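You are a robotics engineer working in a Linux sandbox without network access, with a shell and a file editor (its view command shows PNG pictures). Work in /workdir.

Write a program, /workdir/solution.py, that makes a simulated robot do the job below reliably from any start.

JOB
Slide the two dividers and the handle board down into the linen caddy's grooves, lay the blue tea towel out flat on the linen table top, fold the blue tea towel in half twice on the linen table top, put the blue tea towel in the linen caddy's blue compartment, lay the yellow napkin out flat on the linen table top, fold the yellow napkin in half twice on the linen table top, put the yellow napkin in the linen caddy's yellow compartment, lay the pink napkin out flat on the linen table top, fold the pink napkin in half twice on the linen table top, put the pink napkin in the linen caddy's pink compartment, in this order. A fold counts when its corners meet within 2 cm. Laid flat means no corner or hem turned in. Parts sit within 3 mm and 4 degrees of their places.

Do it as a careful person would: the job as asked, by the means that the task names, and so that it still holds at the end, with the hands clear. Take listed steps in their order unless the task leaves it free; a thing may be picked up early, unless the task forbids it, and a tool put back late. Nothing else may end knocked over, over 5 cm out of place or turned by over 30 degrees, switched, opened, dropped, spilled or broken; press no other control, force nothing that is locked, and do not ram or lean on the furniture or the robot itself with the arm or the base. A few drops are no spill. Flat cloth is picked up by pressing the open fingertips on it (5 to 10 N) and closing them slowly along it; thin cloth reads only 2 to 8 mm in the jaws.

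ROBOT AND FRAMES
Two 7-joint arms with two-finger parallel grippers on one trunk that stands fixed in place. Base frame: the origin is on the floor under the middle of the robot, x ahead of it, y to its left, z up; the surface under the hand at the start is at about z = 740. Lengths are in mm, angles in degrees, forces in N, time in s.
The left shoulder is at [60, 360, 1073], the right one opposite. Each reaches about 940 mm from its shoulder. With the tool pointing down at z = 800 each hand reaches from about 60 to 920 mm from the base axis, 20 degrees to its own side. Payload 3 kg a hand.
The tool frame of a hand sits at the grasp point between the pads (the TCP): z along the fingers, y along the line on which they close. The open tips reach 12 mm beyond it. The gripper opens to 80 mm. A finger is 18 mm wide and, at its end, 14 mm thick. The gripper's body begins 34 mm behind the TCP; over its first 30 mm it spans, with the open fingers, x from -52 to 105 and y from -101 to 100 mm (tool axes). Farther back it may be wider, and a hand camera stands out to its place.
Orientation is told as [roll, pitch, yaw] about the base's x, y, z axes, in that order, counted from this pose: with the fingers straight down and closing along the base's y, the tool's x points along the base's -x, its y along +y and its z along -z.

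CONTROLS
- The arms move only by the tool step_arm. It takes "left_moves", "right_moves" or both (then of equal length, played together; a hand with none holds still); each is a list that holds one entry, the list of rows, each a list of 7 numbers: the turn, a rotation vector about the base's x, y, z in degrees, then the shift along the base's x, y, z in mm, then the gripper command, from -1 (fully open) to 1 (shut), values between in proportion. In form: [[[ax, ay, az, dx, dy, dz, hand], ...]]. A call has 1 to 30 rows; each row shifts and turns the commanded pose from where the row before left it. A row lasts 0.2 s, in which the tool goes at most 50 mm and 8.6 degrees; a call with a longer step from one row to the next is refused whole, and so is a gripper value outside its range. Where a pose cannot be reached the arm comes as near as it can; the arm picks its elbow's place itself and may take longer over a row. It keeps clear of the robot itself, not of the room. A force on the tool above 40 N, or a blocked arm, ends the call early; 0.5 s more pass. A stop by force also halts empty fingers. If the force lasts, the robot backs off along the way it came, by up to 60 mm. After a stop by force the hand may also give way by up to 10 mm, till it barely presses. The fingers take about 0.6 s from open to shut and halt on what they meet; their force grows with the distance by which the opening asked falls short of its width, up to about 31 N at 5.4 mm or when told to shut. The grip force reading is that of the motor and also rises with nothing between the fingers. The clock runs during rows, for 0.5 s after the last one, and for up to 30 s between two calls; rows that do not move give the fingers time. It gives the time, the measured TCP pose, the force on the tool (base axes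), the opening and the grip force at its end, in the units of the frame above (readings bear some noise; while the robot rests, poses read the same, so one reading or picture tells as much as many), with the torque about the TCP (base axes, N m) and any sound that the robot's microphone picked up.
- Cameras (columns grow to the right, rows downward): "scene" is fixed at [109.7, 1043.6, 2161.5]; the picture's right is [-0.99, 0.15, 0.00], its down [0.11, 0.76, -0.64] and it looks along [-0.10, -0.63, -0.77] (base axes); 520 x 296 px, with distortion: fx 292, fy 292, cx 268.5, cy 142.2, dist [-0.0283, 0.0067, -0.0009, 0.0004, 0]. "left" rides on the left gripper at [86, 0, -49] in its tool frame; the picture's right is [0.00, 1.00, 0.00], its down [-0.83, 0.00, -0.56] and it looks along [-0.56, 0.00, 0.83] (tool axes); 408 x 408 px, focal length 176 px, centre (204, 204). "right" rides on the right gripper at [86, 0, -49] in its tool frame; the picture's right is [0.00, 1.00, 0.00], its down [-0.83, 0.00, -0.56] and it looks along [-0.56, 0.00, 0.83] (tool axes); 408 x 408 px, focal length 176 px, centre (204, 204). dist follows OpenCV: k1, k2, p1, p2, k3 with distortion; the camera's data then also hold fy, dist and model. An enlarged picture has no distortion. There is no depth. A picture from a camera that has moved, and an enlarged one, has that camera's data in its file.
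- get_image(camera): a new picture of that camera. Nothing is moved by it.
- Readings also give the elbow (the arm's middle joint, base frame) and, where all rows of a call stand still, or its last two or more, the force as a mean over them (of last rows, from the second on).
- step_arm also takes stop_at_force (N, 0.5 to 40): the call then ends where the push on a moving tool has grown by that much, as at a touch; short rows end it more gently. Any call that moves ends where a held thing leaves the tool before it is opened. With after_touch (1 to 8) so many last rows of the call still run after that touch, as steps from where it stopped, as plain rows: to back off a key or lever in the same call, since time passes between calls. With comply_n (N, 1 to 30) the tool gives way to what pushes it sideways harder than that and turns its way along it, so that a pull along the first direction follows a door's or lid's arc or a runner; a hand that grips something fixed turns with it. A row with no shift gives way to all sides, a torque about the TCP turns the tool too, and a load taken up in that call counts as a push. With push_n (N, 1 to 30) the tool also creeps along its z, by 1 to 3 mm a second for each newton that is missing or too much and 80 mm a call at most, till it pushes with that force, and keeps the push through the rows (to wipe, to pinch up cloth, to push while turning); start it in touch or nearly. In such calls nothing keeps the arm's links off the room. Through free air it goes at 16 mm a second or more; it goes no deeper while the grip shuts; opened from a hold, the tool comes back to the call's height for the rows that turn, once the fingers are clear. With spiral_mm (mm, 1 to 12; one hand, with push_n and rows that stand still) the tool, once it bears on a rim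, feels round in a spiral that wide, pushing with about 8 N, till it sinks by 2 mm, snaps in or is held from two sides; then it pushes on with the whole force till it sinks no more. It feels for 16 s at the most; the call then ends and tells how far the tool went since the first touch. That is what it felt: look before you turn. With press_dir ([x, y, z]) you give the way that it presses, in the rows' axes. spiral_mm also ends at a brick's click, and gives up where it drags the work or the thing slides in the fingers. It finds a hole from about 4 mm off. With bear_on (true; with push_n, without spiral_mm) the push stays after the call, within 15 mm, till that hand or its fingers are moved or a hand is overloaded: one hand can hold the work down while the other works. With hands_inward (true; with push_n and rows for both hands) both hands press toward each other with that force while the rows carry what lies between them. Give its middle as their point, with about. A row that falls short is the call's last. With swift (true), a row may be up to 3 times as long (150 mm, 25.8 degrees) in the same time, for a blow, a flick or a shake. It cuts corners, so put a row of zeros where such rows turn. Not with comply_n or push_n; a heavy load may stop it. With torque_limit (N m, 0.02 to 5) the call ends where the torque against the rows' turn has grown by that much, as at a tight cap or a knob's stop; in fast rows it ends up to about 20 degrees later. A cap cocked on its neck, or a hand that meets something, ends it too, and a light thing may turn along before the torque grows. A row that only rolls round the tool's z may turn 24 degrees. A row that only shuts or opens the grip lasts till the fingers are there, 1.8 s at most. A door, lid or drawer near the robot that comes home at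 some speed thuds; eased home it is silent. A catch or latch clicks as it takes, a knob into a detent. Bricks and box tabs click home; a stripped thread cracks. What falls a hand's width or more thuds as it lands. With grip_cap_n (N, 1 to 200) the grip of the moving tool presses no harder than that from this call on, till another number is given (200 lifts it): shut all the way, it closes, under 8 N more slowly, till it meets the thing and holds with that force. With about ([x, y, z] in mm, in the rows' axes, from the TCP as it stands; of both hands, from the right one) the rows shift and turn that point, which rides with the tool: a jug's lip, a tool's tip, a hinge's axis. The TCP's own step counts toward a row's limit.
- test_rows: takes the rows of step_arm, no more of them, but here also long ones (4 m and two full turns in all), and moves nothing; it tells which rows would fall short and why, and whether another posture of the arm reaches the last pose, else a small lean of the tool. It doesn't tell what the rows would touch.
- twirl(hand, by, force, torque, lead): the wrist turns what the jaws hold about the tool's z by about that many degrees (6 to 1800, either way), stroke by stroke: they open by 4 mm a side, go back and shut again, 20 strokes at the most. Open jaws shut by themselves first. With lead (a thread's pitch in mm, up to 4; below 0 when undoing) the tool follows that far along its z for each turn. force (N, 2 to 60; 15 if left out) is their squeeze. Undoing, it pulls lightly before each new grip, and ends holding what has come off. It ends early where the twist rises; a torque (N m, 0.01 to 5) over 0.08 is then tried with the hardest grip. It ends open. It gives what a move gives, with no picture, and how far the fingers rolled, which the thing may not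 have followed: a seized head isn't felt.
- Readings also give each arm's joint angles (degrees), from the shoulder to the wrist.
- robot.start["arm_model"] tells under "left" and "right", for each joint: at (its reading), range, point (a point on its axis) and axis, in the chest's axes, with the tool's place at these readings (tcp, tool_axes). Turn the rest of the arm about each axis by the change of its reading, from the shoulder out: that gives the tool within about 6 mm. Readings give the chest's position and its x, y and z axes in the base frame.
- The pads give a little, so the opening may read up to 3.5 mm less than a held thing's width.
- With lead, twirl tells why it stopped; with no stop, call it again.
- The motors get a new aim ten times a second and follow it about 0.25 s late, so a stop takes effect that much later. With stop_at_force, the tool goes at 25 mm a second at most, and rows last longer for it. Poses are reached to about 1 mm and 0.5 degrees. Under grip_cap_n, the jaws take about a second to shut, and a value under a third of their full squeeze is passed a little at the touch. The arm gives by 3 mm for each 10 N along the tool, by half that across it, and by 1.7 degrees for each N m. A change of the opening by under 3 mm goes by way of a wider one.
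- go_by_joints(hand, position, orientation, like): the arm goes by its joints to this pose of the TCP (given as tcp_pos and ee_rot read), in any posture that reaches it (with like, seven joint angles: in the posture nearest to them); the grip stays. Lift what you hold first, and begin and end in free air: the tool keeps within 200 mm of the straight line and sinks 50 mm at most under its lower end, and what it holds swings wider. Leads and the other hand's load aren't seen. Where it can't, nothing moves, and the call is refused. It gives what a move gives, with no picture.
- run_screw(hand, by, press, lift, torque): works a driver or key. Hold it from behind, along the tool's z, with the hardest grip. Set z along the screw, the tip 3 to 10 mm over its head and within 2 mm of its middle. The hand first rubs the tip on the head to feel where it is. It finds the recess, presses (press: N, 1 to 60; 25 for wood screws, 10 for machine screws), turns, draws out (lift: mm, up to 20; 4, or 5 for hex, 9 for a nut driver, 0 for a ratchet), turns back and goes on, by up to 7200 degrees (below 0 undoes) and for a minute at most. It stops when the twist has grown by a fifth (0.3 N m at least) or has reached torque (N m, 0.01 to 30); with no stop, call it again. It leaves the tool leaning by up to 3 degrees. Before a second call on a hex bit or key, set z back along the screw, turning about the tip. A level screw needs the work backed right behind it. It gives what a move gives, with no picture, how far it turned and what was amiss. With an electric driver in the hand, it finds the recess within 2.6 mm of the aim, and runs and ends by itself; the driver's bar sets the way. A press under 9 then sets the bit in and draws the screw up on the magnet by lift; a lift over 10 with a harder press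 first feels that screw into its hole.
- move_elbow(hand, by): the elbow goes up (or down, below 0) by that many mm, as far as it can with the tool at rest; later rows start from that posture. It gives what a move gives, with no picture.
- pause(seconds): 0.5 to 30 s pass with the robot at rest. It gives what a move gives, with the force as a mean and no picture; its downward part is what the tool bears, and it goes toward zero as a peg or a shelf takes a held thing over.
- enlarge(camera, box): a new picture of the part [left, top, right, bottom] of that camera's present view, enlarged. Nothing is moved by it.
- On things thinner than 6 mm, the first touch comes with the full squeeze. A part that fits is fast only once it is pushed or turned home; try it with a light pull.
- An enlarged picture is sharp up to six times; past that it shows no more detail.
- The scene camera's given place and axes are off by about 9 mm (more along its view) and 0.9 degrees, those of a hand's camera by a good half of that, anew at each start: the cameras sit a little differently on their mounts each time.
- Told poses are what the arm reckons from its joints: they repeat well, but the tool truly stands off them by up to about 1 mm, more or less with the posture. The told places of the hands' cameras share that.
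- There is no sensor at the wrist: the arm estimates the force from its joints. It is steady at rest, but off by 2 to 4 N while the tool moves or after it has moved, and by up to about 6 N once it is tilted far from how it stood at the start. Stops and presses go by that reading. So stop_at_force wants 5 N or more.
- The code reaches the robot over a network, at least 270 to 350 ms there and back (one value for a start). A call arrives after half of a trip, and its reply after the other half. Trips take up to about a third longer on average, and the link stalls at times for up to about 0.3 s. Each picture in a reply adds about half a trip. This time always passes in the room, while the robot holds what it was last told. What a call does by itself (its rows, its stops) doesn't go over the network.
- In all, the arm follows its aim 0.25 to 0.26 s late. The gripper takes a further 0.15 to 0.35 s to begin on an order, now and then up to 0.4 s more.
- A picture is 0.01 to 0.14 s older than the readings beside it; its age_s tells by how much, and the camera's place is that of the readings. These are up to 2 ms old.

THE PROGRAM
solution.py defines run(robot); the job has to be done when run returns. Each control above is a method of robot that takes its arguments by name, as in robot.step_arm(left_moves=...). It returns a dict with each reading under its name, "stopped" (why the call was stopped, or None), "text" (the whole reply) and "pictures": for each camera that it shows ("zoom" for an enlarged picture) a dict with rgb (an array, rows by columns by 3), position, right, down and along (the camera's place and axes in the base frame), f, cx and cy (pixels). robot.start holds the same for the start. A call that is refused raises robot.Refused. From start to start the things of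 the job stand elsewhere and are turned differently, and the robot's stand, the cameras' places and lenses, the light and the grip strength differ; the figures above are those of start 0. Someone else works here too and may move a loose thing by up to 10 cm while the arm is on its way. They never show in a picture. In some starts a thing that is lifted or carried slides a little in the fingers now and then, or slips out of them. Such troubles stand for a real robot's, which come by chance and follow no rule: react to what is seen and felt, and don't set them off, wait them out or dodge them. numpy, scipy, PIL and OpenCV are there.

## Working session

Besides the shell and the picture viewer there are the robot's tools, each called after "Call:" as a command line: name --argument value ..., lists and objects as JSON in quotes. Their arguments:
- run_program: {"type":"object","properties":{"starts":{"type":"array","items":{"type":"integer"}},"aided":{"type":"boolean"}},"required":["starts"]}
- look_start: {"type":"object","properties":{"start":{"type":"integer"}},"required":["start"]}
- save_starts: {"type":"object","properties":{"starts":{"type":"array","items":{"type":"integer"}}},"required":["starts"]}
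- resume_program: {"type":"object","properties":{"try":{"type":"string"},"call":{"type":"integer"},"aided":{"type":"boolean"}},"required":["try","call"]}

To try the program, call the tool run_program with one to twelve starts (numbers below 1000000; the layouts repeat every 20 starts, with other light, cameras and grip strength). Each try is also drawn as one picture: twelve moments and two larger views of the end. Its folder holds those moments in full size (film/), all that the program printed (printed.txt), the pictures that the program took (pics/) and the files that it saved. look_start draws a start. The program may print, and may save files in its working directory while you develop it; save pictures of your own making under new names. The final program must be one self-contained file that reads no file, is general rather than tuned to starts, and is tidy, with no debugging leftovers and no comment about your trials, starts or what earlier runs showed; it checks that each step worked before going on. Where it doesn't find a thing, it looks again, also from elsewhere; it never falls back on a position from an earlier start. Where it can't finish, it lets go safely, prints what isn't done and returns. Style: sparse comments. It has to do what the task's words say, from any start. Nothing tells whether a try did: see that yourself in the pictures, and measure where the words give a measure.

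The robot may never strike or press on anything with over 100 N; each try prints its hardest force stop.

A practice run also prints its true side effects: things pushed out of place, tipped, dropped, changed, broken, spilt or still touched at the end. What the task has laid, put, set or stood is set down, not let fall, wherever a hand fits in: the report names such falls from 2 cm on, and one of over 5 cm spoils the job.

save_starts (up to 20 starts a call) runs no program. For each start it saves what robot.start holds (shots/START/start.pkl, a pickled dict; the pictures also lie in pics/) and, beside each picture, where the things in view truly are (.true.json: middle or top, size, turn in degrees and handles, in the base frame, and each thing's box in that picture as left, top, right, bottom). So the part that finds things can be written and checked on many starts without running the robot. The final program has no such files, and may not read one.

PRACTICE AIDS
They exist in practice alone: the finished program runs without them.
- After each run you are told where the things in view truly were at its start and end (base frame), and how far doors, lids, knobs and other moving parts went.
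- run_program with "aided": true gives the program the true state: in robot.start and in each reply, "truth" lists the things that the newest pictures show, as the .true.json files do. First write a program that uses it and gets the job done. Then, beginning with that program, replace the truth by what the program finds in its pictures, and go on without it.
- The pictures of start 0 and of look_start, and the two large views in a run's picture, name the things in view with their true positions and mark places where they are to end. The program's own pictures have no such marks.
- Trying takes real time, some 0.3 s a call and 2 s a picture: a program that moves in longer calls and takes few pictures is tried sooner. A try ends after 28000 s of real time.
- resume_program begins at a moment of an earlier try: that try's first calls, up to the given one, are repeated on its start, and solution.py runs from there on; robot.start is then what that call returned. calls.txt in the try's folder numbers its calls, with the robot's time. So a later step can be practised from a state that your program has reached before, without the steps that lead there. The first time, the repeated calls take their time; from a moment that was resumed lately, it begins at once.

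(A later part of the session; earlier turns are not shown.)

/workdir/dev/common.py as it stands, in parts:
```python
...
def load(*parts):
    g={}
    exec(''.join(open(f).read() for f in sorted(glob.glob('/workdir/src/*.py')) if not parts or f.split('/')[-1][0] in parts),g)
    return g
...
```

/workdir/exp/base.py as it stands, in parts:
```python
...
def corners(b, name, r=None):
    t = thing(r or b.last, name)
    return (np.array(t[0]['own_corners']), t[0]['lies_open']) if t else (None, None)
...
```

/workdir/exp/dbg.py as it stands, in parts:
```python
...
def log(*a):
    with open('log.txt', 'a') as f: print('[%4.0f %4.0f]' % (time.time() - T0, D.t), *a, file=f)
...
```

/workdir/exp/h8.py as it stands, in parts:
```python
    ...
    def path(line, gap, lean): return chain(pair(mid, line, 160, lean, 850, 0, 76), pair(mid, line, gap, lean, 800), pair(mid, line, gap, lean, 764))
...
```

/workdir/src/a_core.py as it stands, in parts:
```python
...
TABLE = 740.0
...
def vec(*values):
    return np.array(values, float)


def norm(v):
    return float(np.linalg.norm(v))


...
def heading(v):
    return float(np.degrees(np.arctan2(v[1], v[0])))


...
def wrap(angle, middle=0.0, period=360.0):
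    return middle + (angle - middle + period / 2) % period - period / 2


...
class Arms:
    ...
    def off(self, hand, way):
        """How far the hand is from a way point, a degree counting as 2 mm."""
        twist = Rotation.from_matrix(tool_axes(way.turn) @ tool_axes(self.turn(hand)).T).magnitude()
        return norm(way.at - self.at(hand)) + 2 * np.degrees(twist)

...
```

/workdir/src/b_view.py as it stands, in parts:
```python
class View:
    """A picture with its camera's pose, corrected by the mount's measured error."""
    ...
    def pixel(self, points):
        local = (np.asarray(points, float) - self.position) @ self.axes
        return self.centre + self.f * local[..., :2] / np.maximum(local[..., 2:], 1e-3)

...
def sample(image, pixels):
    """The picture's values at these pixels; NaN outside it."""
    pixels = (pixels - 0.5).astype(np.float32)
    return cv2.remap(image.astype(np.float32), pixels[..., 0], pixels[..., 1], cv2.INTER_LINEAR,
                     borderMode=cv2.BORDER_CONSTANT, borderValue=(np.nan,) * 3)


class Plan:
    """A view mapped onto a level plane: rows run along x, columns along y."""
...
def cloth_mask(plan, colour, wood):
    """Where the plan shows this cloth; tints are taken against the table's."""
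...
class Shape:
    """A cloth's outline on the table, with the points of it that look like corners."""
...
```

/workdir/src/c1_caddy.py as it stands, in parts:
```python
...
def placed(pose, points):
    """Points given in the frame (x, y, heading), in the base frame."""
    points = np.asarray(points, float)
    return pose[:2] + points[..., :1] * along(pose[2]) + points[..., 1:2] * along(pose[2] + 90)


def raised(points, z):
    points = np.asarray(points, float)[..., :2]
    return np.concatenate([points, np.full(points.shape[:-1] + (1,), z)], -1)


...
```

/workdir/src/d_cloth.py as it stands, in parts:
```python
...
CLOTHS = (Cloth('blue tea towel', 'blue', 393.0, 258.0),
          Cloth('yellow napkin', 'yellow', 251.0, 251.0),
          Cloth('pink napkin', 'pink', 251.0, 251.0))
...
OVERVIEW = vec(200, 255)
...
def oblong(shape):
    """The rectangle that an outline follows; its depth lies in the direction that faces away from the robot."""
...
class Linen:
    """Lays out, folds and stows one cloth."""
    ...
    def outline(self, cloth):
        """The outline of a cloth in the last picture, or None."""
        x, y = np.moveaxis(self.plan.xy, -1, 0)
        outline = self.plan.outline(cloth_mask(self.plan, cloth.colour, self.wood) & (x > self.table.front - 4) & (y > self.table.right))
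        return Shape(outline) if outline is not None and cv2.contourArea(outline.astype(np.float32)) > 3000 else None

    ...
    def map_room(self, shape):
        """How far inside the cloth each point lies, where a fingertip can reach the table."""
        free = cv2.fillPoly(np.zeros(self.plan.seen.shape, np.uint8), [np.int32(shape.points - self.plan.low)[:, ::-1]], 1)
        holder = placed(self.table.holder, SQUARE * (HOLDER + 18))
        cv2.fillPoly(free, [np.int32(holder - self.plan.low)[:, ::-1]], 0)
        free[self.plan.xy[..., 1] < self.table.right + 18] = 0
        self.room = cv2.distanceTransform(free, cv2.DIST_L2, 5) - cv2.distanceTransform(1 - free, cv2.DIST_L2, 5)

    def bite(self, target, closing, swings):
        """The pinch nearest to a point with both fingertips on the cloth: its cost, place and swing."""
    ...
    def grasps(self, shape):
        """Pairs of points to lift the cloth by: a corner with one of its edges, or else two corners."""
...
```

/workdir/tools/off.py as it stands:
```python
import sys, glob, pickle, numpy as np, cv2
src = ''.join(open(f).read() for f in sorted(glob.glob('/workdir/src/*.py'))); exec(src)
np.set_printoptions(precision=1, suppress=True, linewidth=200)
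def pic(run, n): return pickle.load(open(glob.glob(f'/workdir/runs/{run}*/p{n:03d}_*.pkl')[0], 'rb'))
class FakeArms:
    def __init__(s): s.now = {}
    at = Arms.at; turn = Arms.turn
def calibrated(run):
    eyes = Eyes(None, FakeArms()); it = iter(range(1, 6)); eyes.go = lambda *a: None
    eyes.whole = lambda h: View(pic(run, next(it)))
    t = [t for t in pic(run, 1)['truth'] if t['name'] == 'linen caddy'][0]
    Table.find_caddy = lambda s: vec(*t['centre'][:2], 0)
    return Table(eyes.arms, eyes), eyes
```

View /workdir/view/a.png

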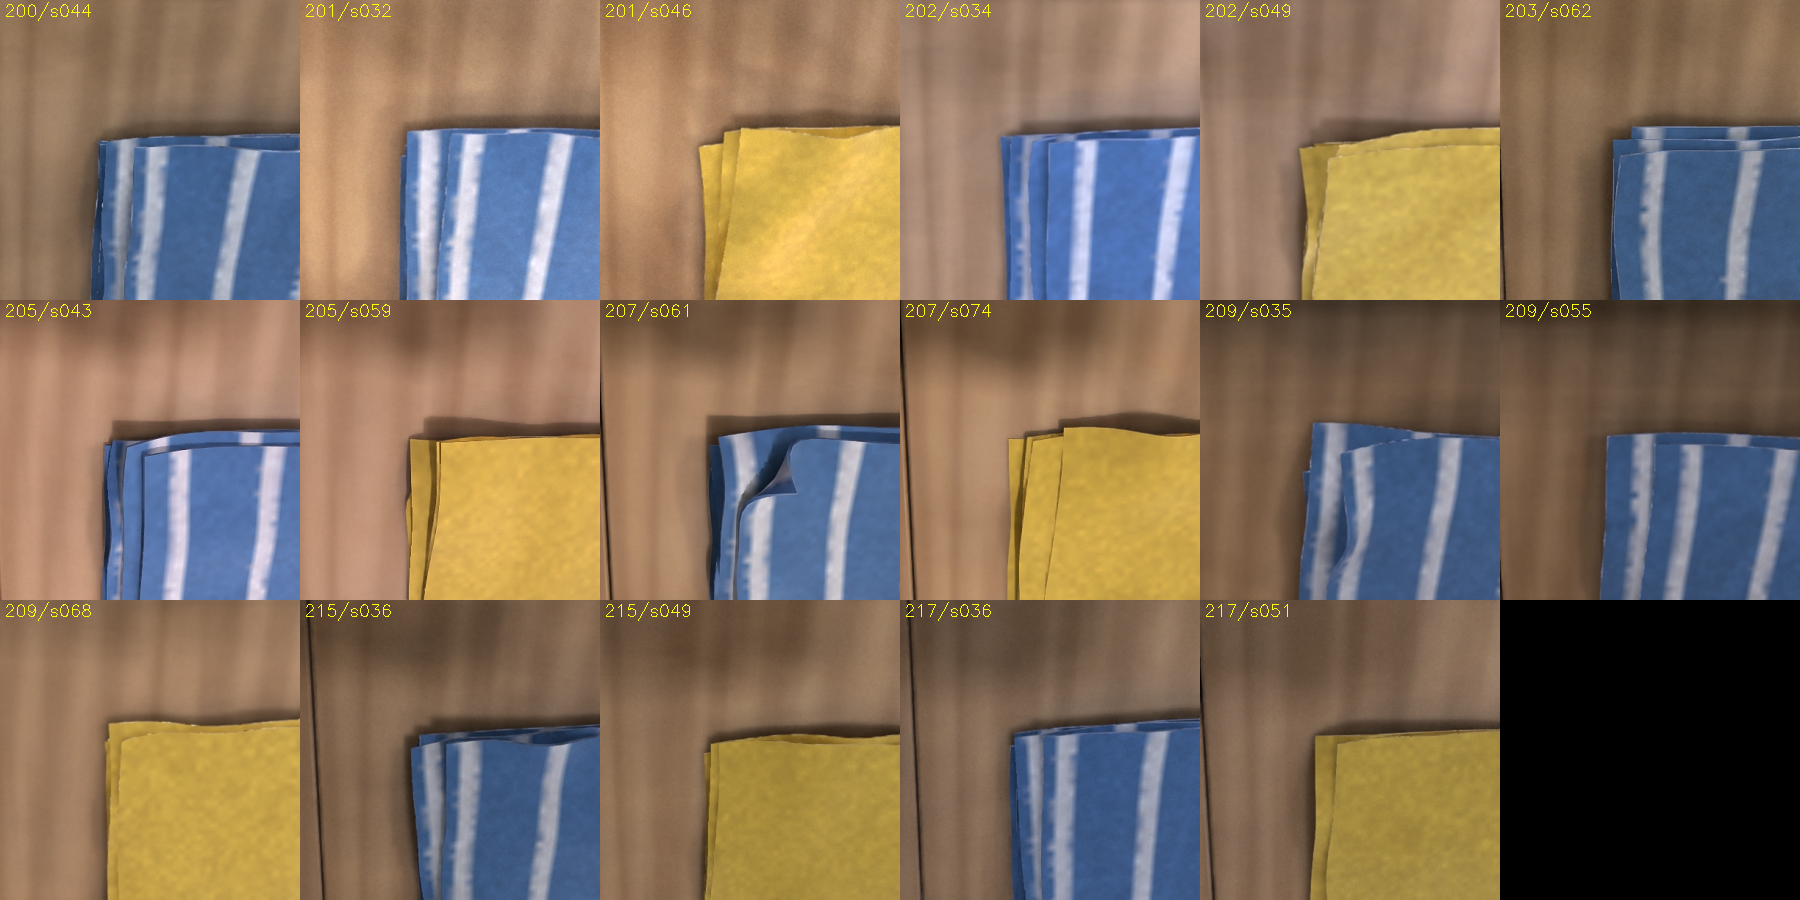

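```bash
cd /workdir; cat > /tmp/m.py <<'EOF'
exec(open('/workdir/tools/off.py').read())
ims=[]
for run,n,name in (('065_start207',58,'blue'),('065_start205',56,'yellow'),('065_start205',40,'blue'),('065_start207',71,'yellow')):
    p=pic(run,n); cal=pickle.load(open(glob.glob(f'/workdir/runs/{run}/cal.pkl')[0],'rb')); v=View(p,cal['mount'][p['hand']])
    t=[t for t in p['truth'] if t['name'].startswith(name)][0]; c=np.array(t['own_corners']); m=c.mean(0)
    low=vec(m[0]-150,m[1]-25); pl=Plan(v,low,low+(300,110),743,0.25)
    im=np.ascontiguousarray(np.clip(pl.rgb*1.3,0,255).astype(np.uint8)[...,::-1].transpose(1,0,2)[:260])
    for k in c: cv2.circle(im,tuple(((k[:2]-low)*4).astype(int).tolist()),3,(0,0,255),-1)
    ims.append(im)
cv2.imwrite('/workdir/view/a.png',np.vstack(ims))
EOF
python3 /tmp/m.py
```

```text
(no output)
```

View /workdir/view/a.png

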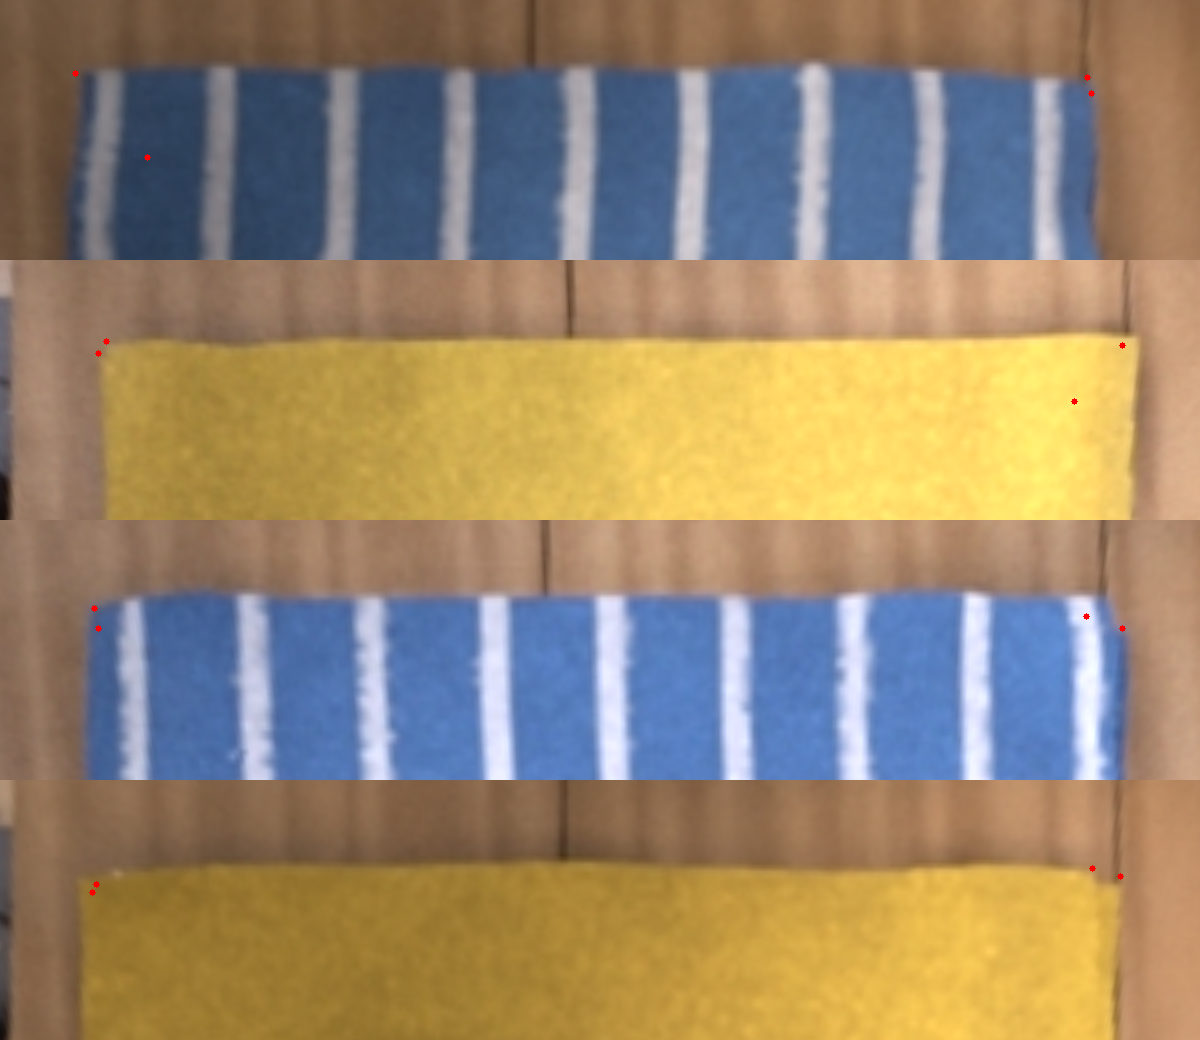

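```bash
cd /workdir; cat > /tmp/m.py <<'EOF'
exec(open('/workdir/tools/off.py').read())
import re,os
for f in sorted(glob.glob('/workdir/runs/06[0-5]_*/p*_corner.pkl')):
    d=os.path.dirname(f); p=pickle.load(open(f,'rb')); cal=pickle.load(open(d+'/cal.pkl','rb')); v=View(p,cal['mount']['right']); n=int(f[-14:-11])
    q=pickle.load(open(glob.glob(f'{d}/p{n-1:03d}_*')[0],'rb')); w=View(q,cal['mount'][q['hand']])
    at=np.array(p['state']['right_tcp_pos'])
    t=min([t for t in p['truth'] if 'own_corners' in t], key=lambda t:norm(np.mean(t['own_corners'],0)[:2]-at[:2])); c=np.array(t['own_corners']); m=c.mean(0)[:2]+(-60,60)
    pl=Plan(w,m-(120,170),m+(120,170),742); sh=Shape(pl.outline(cloth_mask(pl,t['name'].split()[0],cal['wood'][q['hand']]))); o=oblong(sh)
    grid=np.stack(np.meshgrid(np.arange(-45,-6,0.5),np.arange(13,45,0.5),indexing='ij'),-1)
    light=np.log(sample(cv2.GaussianBlur(v.rgb.max(-1).astype(np.float32),(0,0),2.5),v.pixel(raised(placed(vec(*o.corners[1],o.facing),grid),TABLE+6)))+8)
    s=np.abs(light[:,5:]-light[:,:-5])
    print(f[14:],max(norm(a-b) for a in c for b in c).__round__(),[int((s>k).sum()) for k in (.08,.12,.18,.25)], round(float(s.max()),2))
EOF
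python3 /tmp/m.py
```

```text
064_start164/p005_corner.pkl 17 [73, 10, 0, 0] 0.14
064_start164/p006_corner.pkl 17 [0, 0, 0, 0] 0.02
065_start200/p044_corner.pkl 12 [27, 0, 0, 0] 0.11
065_start200/p045_corner.pkl 12 [0, 0, 0, 0] 0.03
065_start201/p032_corner.pkl 20 [17, 0, 0, 0] 0.1
065_start201/p033_corner.pkl 20 [0, 0, 0, 0] 0.02
065_start201/p046_corner.pkl 17 [7, 0, 0, 0] 0.09Traceback (most recent call last):
  File "/tmp/m.py", line 8, in <module>
    pl=Plan(w,m-(120,170),m+(120,170),742); sh=Shape(pl.outline(cloth_mask(pl,t['name'].split()[0],cal['wood'][q['hand']]))); o=oblong(sh)
                                               ~~~~~^^^^^^^^^^^^^^^^^^^^^^^^^^^^^^^^^^^^^^^^^^^^^^^^^^^^^^^^^^^^^^^^^^^^^^^^
  File "<string>", line 377, in __init__
TypeError: 'NoneType' object is not subscriptable
```

```bash
cd /workdir; sed -i "s|^    d=os.path.dirname(f);|    if not os.path.exists(f.replace('/p0','/s0').replace('.pkl','.png')): continue\n    d=os.path.dirname(f);|" /tmp/m.py; python3 /tmp/m.py
```

```text
064_start164/p005_corner.pkl 17 [73, 10, 0, 0] 0.14
065_start200/p044_corner.pkl 12 [27, 0, 0, 0] 0.11
065_start201/p032_corner.pkl 20 [17, 0, 0, 0] 0.1
065_start201/p046_corner.pkl 17 [7, 0, 0, 0] 0.09
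065_start202/p034_corner.pkl 17 [0, 0, 0, 0] 0.08
065_start202/p049_corner.pkl 17 [0, 0, 0, 0] 0.07
065_start203/p062_corner.pkl 13 [70, 24, 0, 0] 0.17
065_start205/p043_corner.pkl 14 [0, 0, 0, 0] 0.08
065_start205/p059_corner.pkl 21 [61, 12, 0, 0] 0.15
065_start207/p061_corner.pkl 33 [799, 667, 529, 415] 0.82
065_start207/p074_corner.pkl 18 [0, 0, 0, 0] 0.07
065_start209/p035_corner.pkl 17 [147, 3, 0, 0] 0.14
065_start209/p055_corner.pkl 15 [69, 17, 0, 0] 0.16
065_start209/p068_corner.pkl 7 [0, 0, 0, 0] 0.05
065_start215/p036_corner.pkl 14 [57, 2, 0, 0] 0.12
065_start215/p049_corner.pkl 8 [0, 0, 0, 0] 0.06
065_start217/p036_corner.pkl 13 [20, 0, 0, 0] 0.1
065_start217/p051_corner.pkl 9 [0, 0, 0, 0] 0.06
```

```bash
cd /workdir; grep -v "grasp.*no$" runs/065_start210/log.txt | awk '$3+0>=525 && $3+0<=560 || $2+0>=525 && $2+0<=560' | cut -c1-250; grep -h "pinch False" -B1 runs/065_*/log.txt | grep -v "^--" | cut -c13-150 | head -50; cat tools/mont.py | head -20
```

```text
[1721  527]  pinch True [('l', 2.5, -179, 754), ('r', 2.3, 0, 755)] [(7, 754.1), (8, 755.2)]
[1721  527]  smooth
[1730  529] REACH left  (row 5: joint 1 at its end (1 is at the shoulder); short by 9.0 mm and 3.0 degrees) [788.7, 116.2, 854.3]
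[1745  531]  taut 126 [2.5, 2.3]
[1827  550] STOP stopped in row 2 (right hand): the force on the tool passed its limit at 40 N (the reading ['left_moves', 'right_moves', 'push_n'] [([572.7, 156.3, 755.5], [0.5, -0.8, 3.1]), ([572.6, -157.0, 753.8], [-1.3, 0.1, -1.0])]
[1840  554] look 35 blue area 0.43 open 0.49
[1847  558]  grasp 0.06 143  edge OK
STOP stopped in row 5 (right hand): the held thing left the tool; the commanded pose is now the ['left_moves', 'right_moves', 'push_n'] 
 pinch False [('l', 0.0, -3, 760), ('r', 2.3, 176, 762)] [(6, 756.8), (7, 757.9)]
 grasp 0.14 185   OK
 pinch False [('l', 0.0, -5, 758), ('r', 2.0, 174, 760)] [(6, 757.9), (6, 758.4)]
 grasp 0.1 189   OK
 pinch False [('l', 0.0, -4, 758), ('r', 3.5, 175, 759)] [(7, 757.3), (7, 757.5)]
 grasp 0.05 191   OK
 pinch False [('l', 3.5, -183, 760), ('r', 0.0, -3, 757)] [(7, 759.0), (7, 755.9)]
 grasp 0.02 328   OK
 pinch False [('l', 2.9, -78, 759), ('r', 0.0, 101, 755)] [(9, 759.4), (7, 754.5)]
 grasp 0.18 253   OK
 pinch False [('l', 5.8, -119, 760), ('r', 0.0, 120, 756)] [(8, 756.0), (8, 755.0)]
 grasp 0.08 182   OK
 pinch False [('l', 1.6, -66, 754), ('r', 0.0, 113, 756)] [(6, 754.2), (8, 757.7)]
 grasp 0.08 258   OK
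 pinch False [('l', 0.0, -102, 758), ('r', 4.0, 77, 757)] [(6, 756.6), (8, 757.1)]
 grasp 0.15 313   OK
 pinch False [('l', 0.0, -116, 756), ('r', 3.2, 63, 755)] [(7, 754.6), (7, 754.6)]
 grasp 0.19 274 whole edge OK
 pinch False [('l', 0.0, -114, 754), ('r', 2.8, 65, 756)] [(5, 753.9), (9, 754.4)]
STOP stopped in row 6 (right hand): the held thing left the tool; the commanded pose is now the ['left_moves', 'right_moves', 'push_n'] 
 pinch False [('l', 0.0, -70, 758), ('r', 3.4, 109, 759)] [(7, 755.1), (7, 755.2)]
 grasp 2.55 390 whole edge OK
 pinch False [('l', 2.8, -99, 754), ('r', 0.0, 80, 756)] [(8, 753.8), (7, 754.8)]
 grasp 0.63 139  edge OK
 pinch False [('l', 0.0, -111, 756), ('r', 2.8, 68, 756)] [(6, 754.9), (6, 755.7)]
 grasp 1.21 225  edge OK
 pinch False [('l', 0.0, -109, 755), ('r', 2.4, 70, 754)] [(8, 754.4), (6, 754.2)]
 grasp 0.27 240   OK
 pinch False [('l', 0.0, -91, 755), ('r', 2.6, 88, 754)] [(9, 754.6), (7, 754.1)]
 grasp 0.19 245   OK
 pinch False [('l', 0.0, -92, 755), ('r', 2.4, 87, 755)] [(7, 754.6), (7, 754.3)]
 grasp 0.23 173  edge OK
 pinch False [('l', 0.0, -91, 760), ('r', 2.6, 88, 758)] [(7, 758.5), (7, 757.1)]
 grasp 0.25 242   OK
 pinch False [('l', 3.3, -72, 757), ('r', 0.0, 107, 754)] [(6, 755.1), (6, 753.8)]
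 grasp 0.15 134   OK
 pinch False [('l', 0.0, -104, 755), ('r', 3.4, 75, 756)] [(6, 754.7), (7, 755.0)]
 grasp 0.03 263   OK
 pinch False [('l', 0.0, -84, 755), ('r', 2.7, 95, 755)] [(7, 754.3), (7, 754.1)]
import sys
from PIL import Image, ImageDraw
def mont(files,out,cols=3,size=None):
    ims=[Image.open(f).convert('RGB') for f in files]
    if size: ims=[i.resize((size,int(size*i.height/i.width)),Image.LANCZOS) for i in ims]
    w=max(i.width for i in ims);h=max(i.height for i in ims)
    rows=(len(ims)+cols-1)//cols
    W=Image.new('RGB',(w*min(cols,len(ims)),h*rows))
    for k,i in enumerate(ims):
        ImageDraw.Draw(i).text((2,2),files[k].split('/')[-1][:-4],fill=(255,255,0))
        W.paste(i,(w*(k%cols),h*(k//cols)))
    W.save(out)
if __name__=='__main__':
    mont(sys.argv[4:],sys.argv[1],int(sys.argv[2]),int(sys.argv[3]) or None)
```

```bash
cd /workdir; grep -v "grasp.*no$" runs/065_start210/log.txt | grep -B3 -A1 "smooth" | cut -c1-200; ls runs/065_start210/v*.png | wc -l; python3 tools/mont.py view/a.png 8 230 $(ls runs/065_start210/v*.png | head -40)
```

```text
[1637  505] look 34 blue area 0.81 open 0.81
[1640  505]  grasp 1.97 317 whole edge OK
[1721  527]  pinch True [('l', 2.5, -179, 754), ('r', 2.3, 0, 755)] [(7, 754.1), (8, 755.2)]
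[1721  527]  smooth
[1730  529] REACH left  (row 5: joint 1 at its end (1 is at the shoulder); short by 9.0 mm and 3.0 degrees) [788.7, 116.2, 854.3]
--
[4087 1138] not flat mid [597.  11.] f 6 d 252 w 380 [252. 357. 255. 402.] [ -9. -25.  -4. -13.] true [378, 226, 317, 222, 460, 357] [[-123, -201, 3], [-103, 176, 24], [123, 188, 16], [86, -126, 16]]
[4098 1146]  grasp 1.56 333 whole edge OK
[4136 1159]  pinch True [('l', 2.2, -85, 756), ('r', 1.8, 94, 755)] [(7, 754.5), (6, 754.9)]
[4136 1159]  smooth
[4163 1165]  taut 330 [2.3, 1.8]
--
[4416 1262] look 58 blue area 0.89 open 0.89
[4424 1268]  grasp 1.43 302 whole edge OK
[4467 1287]  pinch True [('l', 2.3, -179, 754), ('r', 2.6, 0, 755)] [(7, 754.3), (6, 754.9)]
[4467 1287]  smooth
[4491 1294]  taut 290 [2.3, 2.6]
--
[4563 1318] not flat mid [590.  18.] f -2 d 257 w 361 [259. 363. 256. 360.] [-4.  1. -7. -2.] true [373, 226, 333, 256, 420, 432] [[132, -182, 4], [100, 188, 34], [-122, 152, 12], [-124, -181, 1]]
[4567 1322]  grasp 2.86 387 whole edge OK
[4621 1341]  pinch True [('l', 2.0, -88, 757), ('r', 2.6, 91, 755)] [(6, 755.7), (7, 755.2)]
[4621 1341]  smooth
[4640 1347]  taut 365 [2.0, 2.6]
--
[5959 1727] not flat mid [618.   2.] f -2 d 363 w 254 [358. 254. 367. 253.] [-3.  3. -3. -4.] true [329, 253, 324, 251, 415, 410] [[154, 126, 7], [-175, 123, 1], [-173, -130, 7], [151, -125, 2]]
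[5969 1730]  grasp 1.84 318 whole edge OK
[6033 1751]  pinch True [('l', 2.3, -180, 755), ('r', 2.6, 0, 755)] [(7, 754.3), (7, 755.1)]
[6033 1751]  smooth
[6045 1754] REACH left  (row 8: joint 1 at its end (1 is at the shoulder); short by 15.0 mm and 5.0 degrees) [777.2, 132.9, 898.9]
39
```

View /workdir/view/a.png

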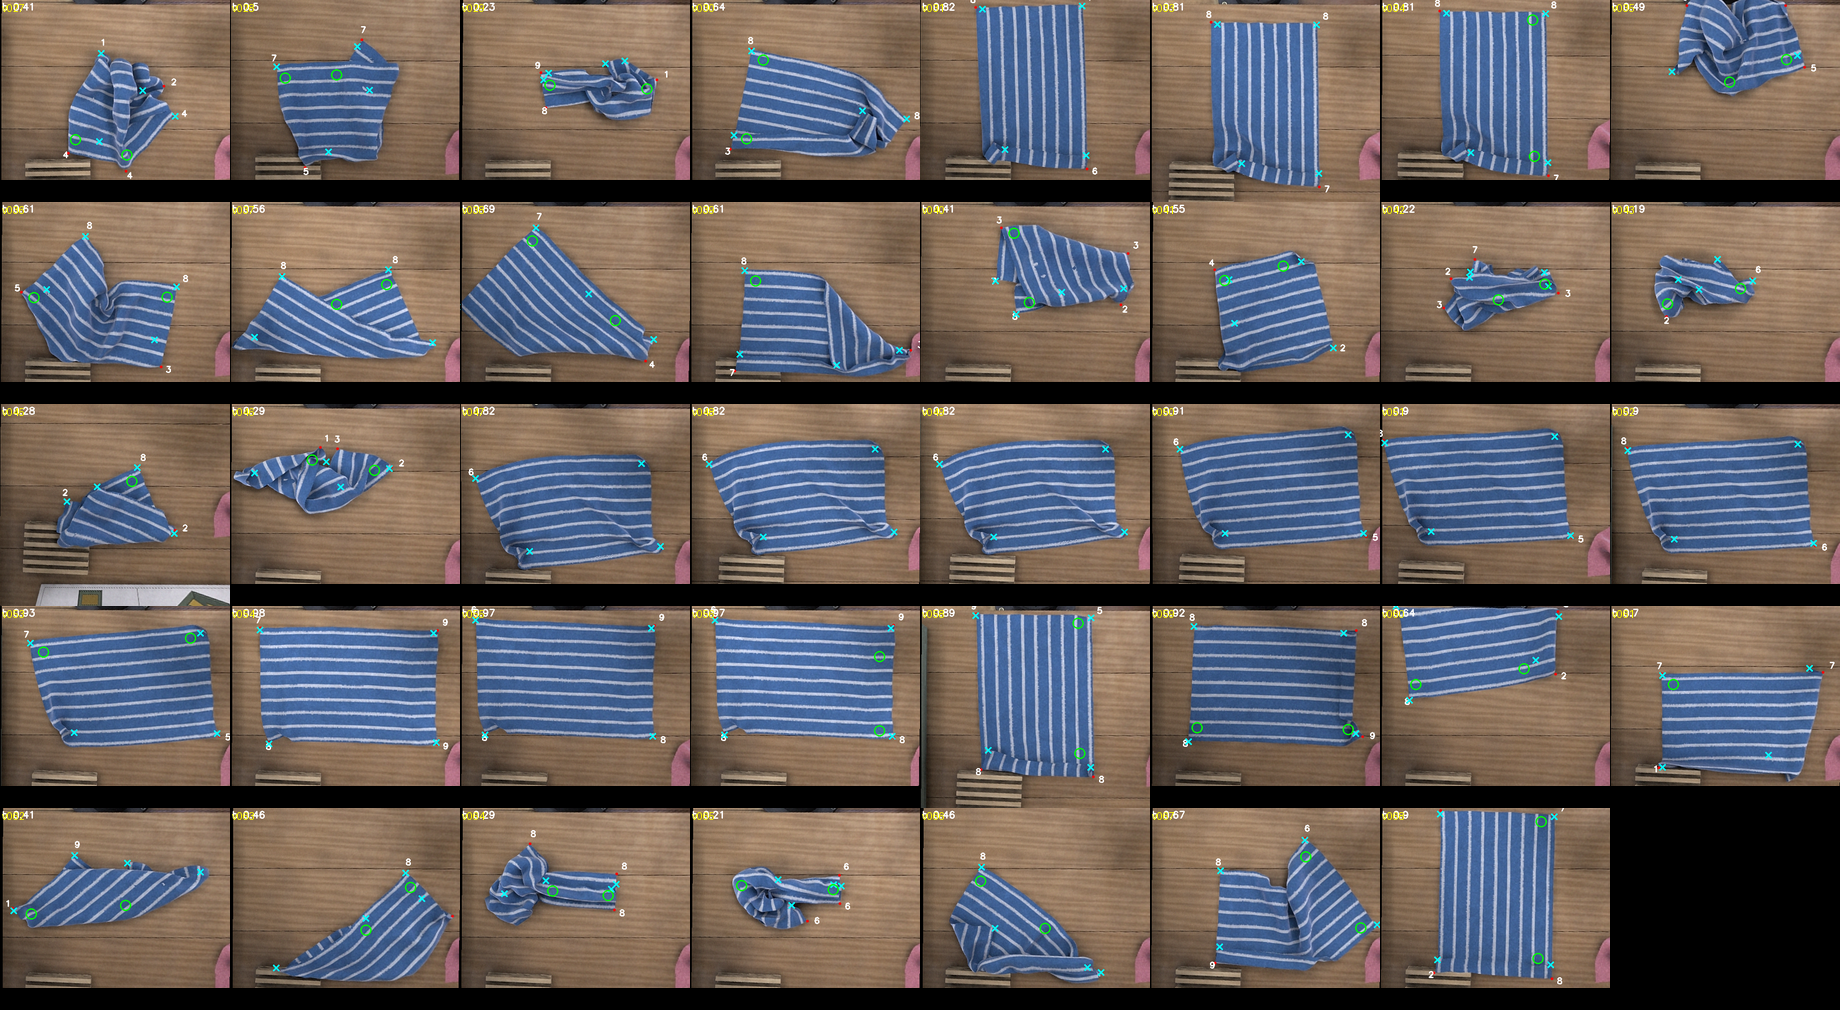

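```bash
cd /workdir; grep -A12 "look 5[67] " runs/065_start210/log.txt | cut -c1-200 | head -30; grep -h "passed its limit" runs/06[0-5]*/log.txt | cut -c1-260 | head; grep -n "135[5-9]\.\|136[0-9]\." runs/065_start210/calls.txt
```

```text
[4288 1218] look 56 blue area 0.97 open 0.97
[4288 1218] not flat mid [576. -13.] f -2 d 251 w 392 [251. 385. 252. 398.] [ -2. -12.  -5.  -0.] true [391, 240, 372, 256, 470, 439] [[-126, -203, 1], [-118, 187, 17], [121, 197, 13], [128, -175, 1]]
[4288 1218]  grasp 1.26 396 whole edge no
[4288 1218]  grasp 0.94 396 whole edge no
[4294 1218]  grasp 0.96 180  edge OK
[4330 1235]  pinch True [('l', 2.6, -180, 756), ('r', 2.3, 0, 756)] [(7, 755.2), (7, 755.9)]
[4330 1235]  spread
[4356 1241]  taut 160 [2.6, 2.3]
[4399 1250] STOP stopped in row 28 (left hand): the arm was blocked (arm near the other arm); the commanded ['left_moves', 'right_moves'] 
[4399 1250] REACH left  (row 28: the arm is stretched; short by 8.0 mm and 0.0 degrees) [768.8, 81.0, 787.6]
[4399 1250] REACH right (row 28: the arm is stretched; short by 5.0 mm and 0.0 degrees) [767.9, -82.8, 785.1]
[4406 1253] REACH left  (row 4: the arm would meet the other arm; short by 7.0 mm and 0.0 degrees) [777.2, 80.8, 827.3]
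[4416 1262] look 58 blue area 0.89 open 0.89
[1827  550] STOP stopped in row 2 (right hand): the force on the tool passed its limit at 40 N (the reading ['left_moves', 'right_moves', 'push_n'] [([572.7, 156.3, 755.5], [0.5, -0.8, 3.1]), ([572.6, -157.0, 753.8], [-1.3, 0.1, -1.0])]
[4686 1364] STOP stopped in row 3 (left hand): the force on the tool passed its limit at 40 N (the readings ['left_moves', 'right_moves', 'push_n'] [([585.5, 156.0, 752.8], [-1.0, -1.1, 0.6]), ([585.6, -154.9, 754.9], [-0.7, -0.5, 0.9])]
583:583 1355.5 s step_arm
584:584 1357.9 s step_arm
585:585 1359.3 s step_arm
586:586 1361.4 s step_arm
587:587 1363.0 s step_arm
588:588 1364.4 s step_arm
589:589 1366.6 s step_arm
```

```bash
cd /workdir; grep -n " 121[0-9]\.\| 122[0-3]\." runs/065_start210/calls.txt; cat > /tmp/m.py <<'EOF'
exec(open('/workdir/tools/off.py').read())
run='065_start210'; T,E=calibrated(run); cal=pickle.load(open(f'/workdir/runs/{run}/cal.pkl','rb')); T.holder=cal['holder']
p=pic(run,56); L=Linen(CLOTHS[0],None,E,T,T.fixtures); v=View(p,cal['mount'][p['hand']]); L.lane=0; L.tail=vec(1,0)
m=vec(620,-13); L.plan=Plan(v,m-OVERVIEW,m+OVERVIEW,742); L.wood=cal['wood'][p['hand']]; sh=L.outline(CLOTHS[0]); L.map_room(sh)
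L.reachable=lambda *a: print('   reach test') or True
print([(c.at, round(c.quality,2)) for c in sh.corners])
for g in sorted(L.grasps(sh),key=lambda g:-g.score)[:8]:
    l,r=sorted(g.ends,key=lambda e:-e[1]); line=wrap(heading(l-r),90)
    print(round(g.score,2),g.ends,g.whole,[L.bite(e,line+90,(0,)) for e in (l,r)])
EOF
python3 /tmp/m.py
```

```text
525:525 1213.2 s step_arm
526:526 1217.6 s step_arm
527:527 1217.9 s enlarge
528:528 1218.6 s test_rows
529:529 1218.9 s test_rows
530:530 1219.2 s test_rows
[(array([ 439.5, -211.3]), 0.57), (array([ 697.3, -191.3]), 0.89), (array([ 698. , -137.9]), 0.0), (array([706.6, 185.2]), 0.85), (array([456.5, 184.8]), 0.94)]
1.31 (array([456.5, 184.8]), array([ 439.5, -211.3])) True [(np.float64(35.77708763999664), array([488.5, 168.8]), 0), (np.float64(36.71511950137164), array([ 471.5, -193.3]), 0)]
1.18 (array([706.6, 185.2]), array([486.5, 184.9])) False [(np.float64(36.160808037945856), array([690.6, 153.2]), 0), (np.float64(28.0), array([486.5, 156.9]), 0)]
0.98 (array([706.6, 185.2]), array([ 693.4, -115.4])) False [(np.float64(36.05551275463989), array([676.6, 165.2]), 0), (np.float64(26.30589287593181), array([ 667.4, -111.4]), 0)]
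0.97 (array([706.6, 185.2]), array([526.5, 184.9])) False [(np.float64(36.160808037945856), array([690.6, 153.2]), 0), (np.float64(32.0), array([526.5, 152.9]), 0)]
0.89 (array([706.6, 185.2]), array([695.2, -75.4])) False [(np.float64(36.05551275463989), array([676.6, 165.2]), 0), (np.float64(26.68332812825267), array([669.2, -69.4]), 0)]
0.84 (array([ 439.5, -211.3]), array([456.5, 184.8])) True [(np.float64(35.77708763999664), array([488.5, 168.8]), 0), (np.float64(36.71511950137164), array([ 471.5, -193.3]), 0)]
0.77 (array([706.6, 185.2]), array([697.4, -25.4])) False [(np.float64(36.05551275463989), array([676.6, 165.2]), 0), (np.float64(26.0), array([671.4, -25.4]), 0)]
0.7 (array([706.6, 185.2]), array([576.5, 185. ])) False [(np.float64(36.160808037945856), array([690.6, 153.2]), 0), (np.float64(34.0), array([576.5, 151. ]), 0)]
```

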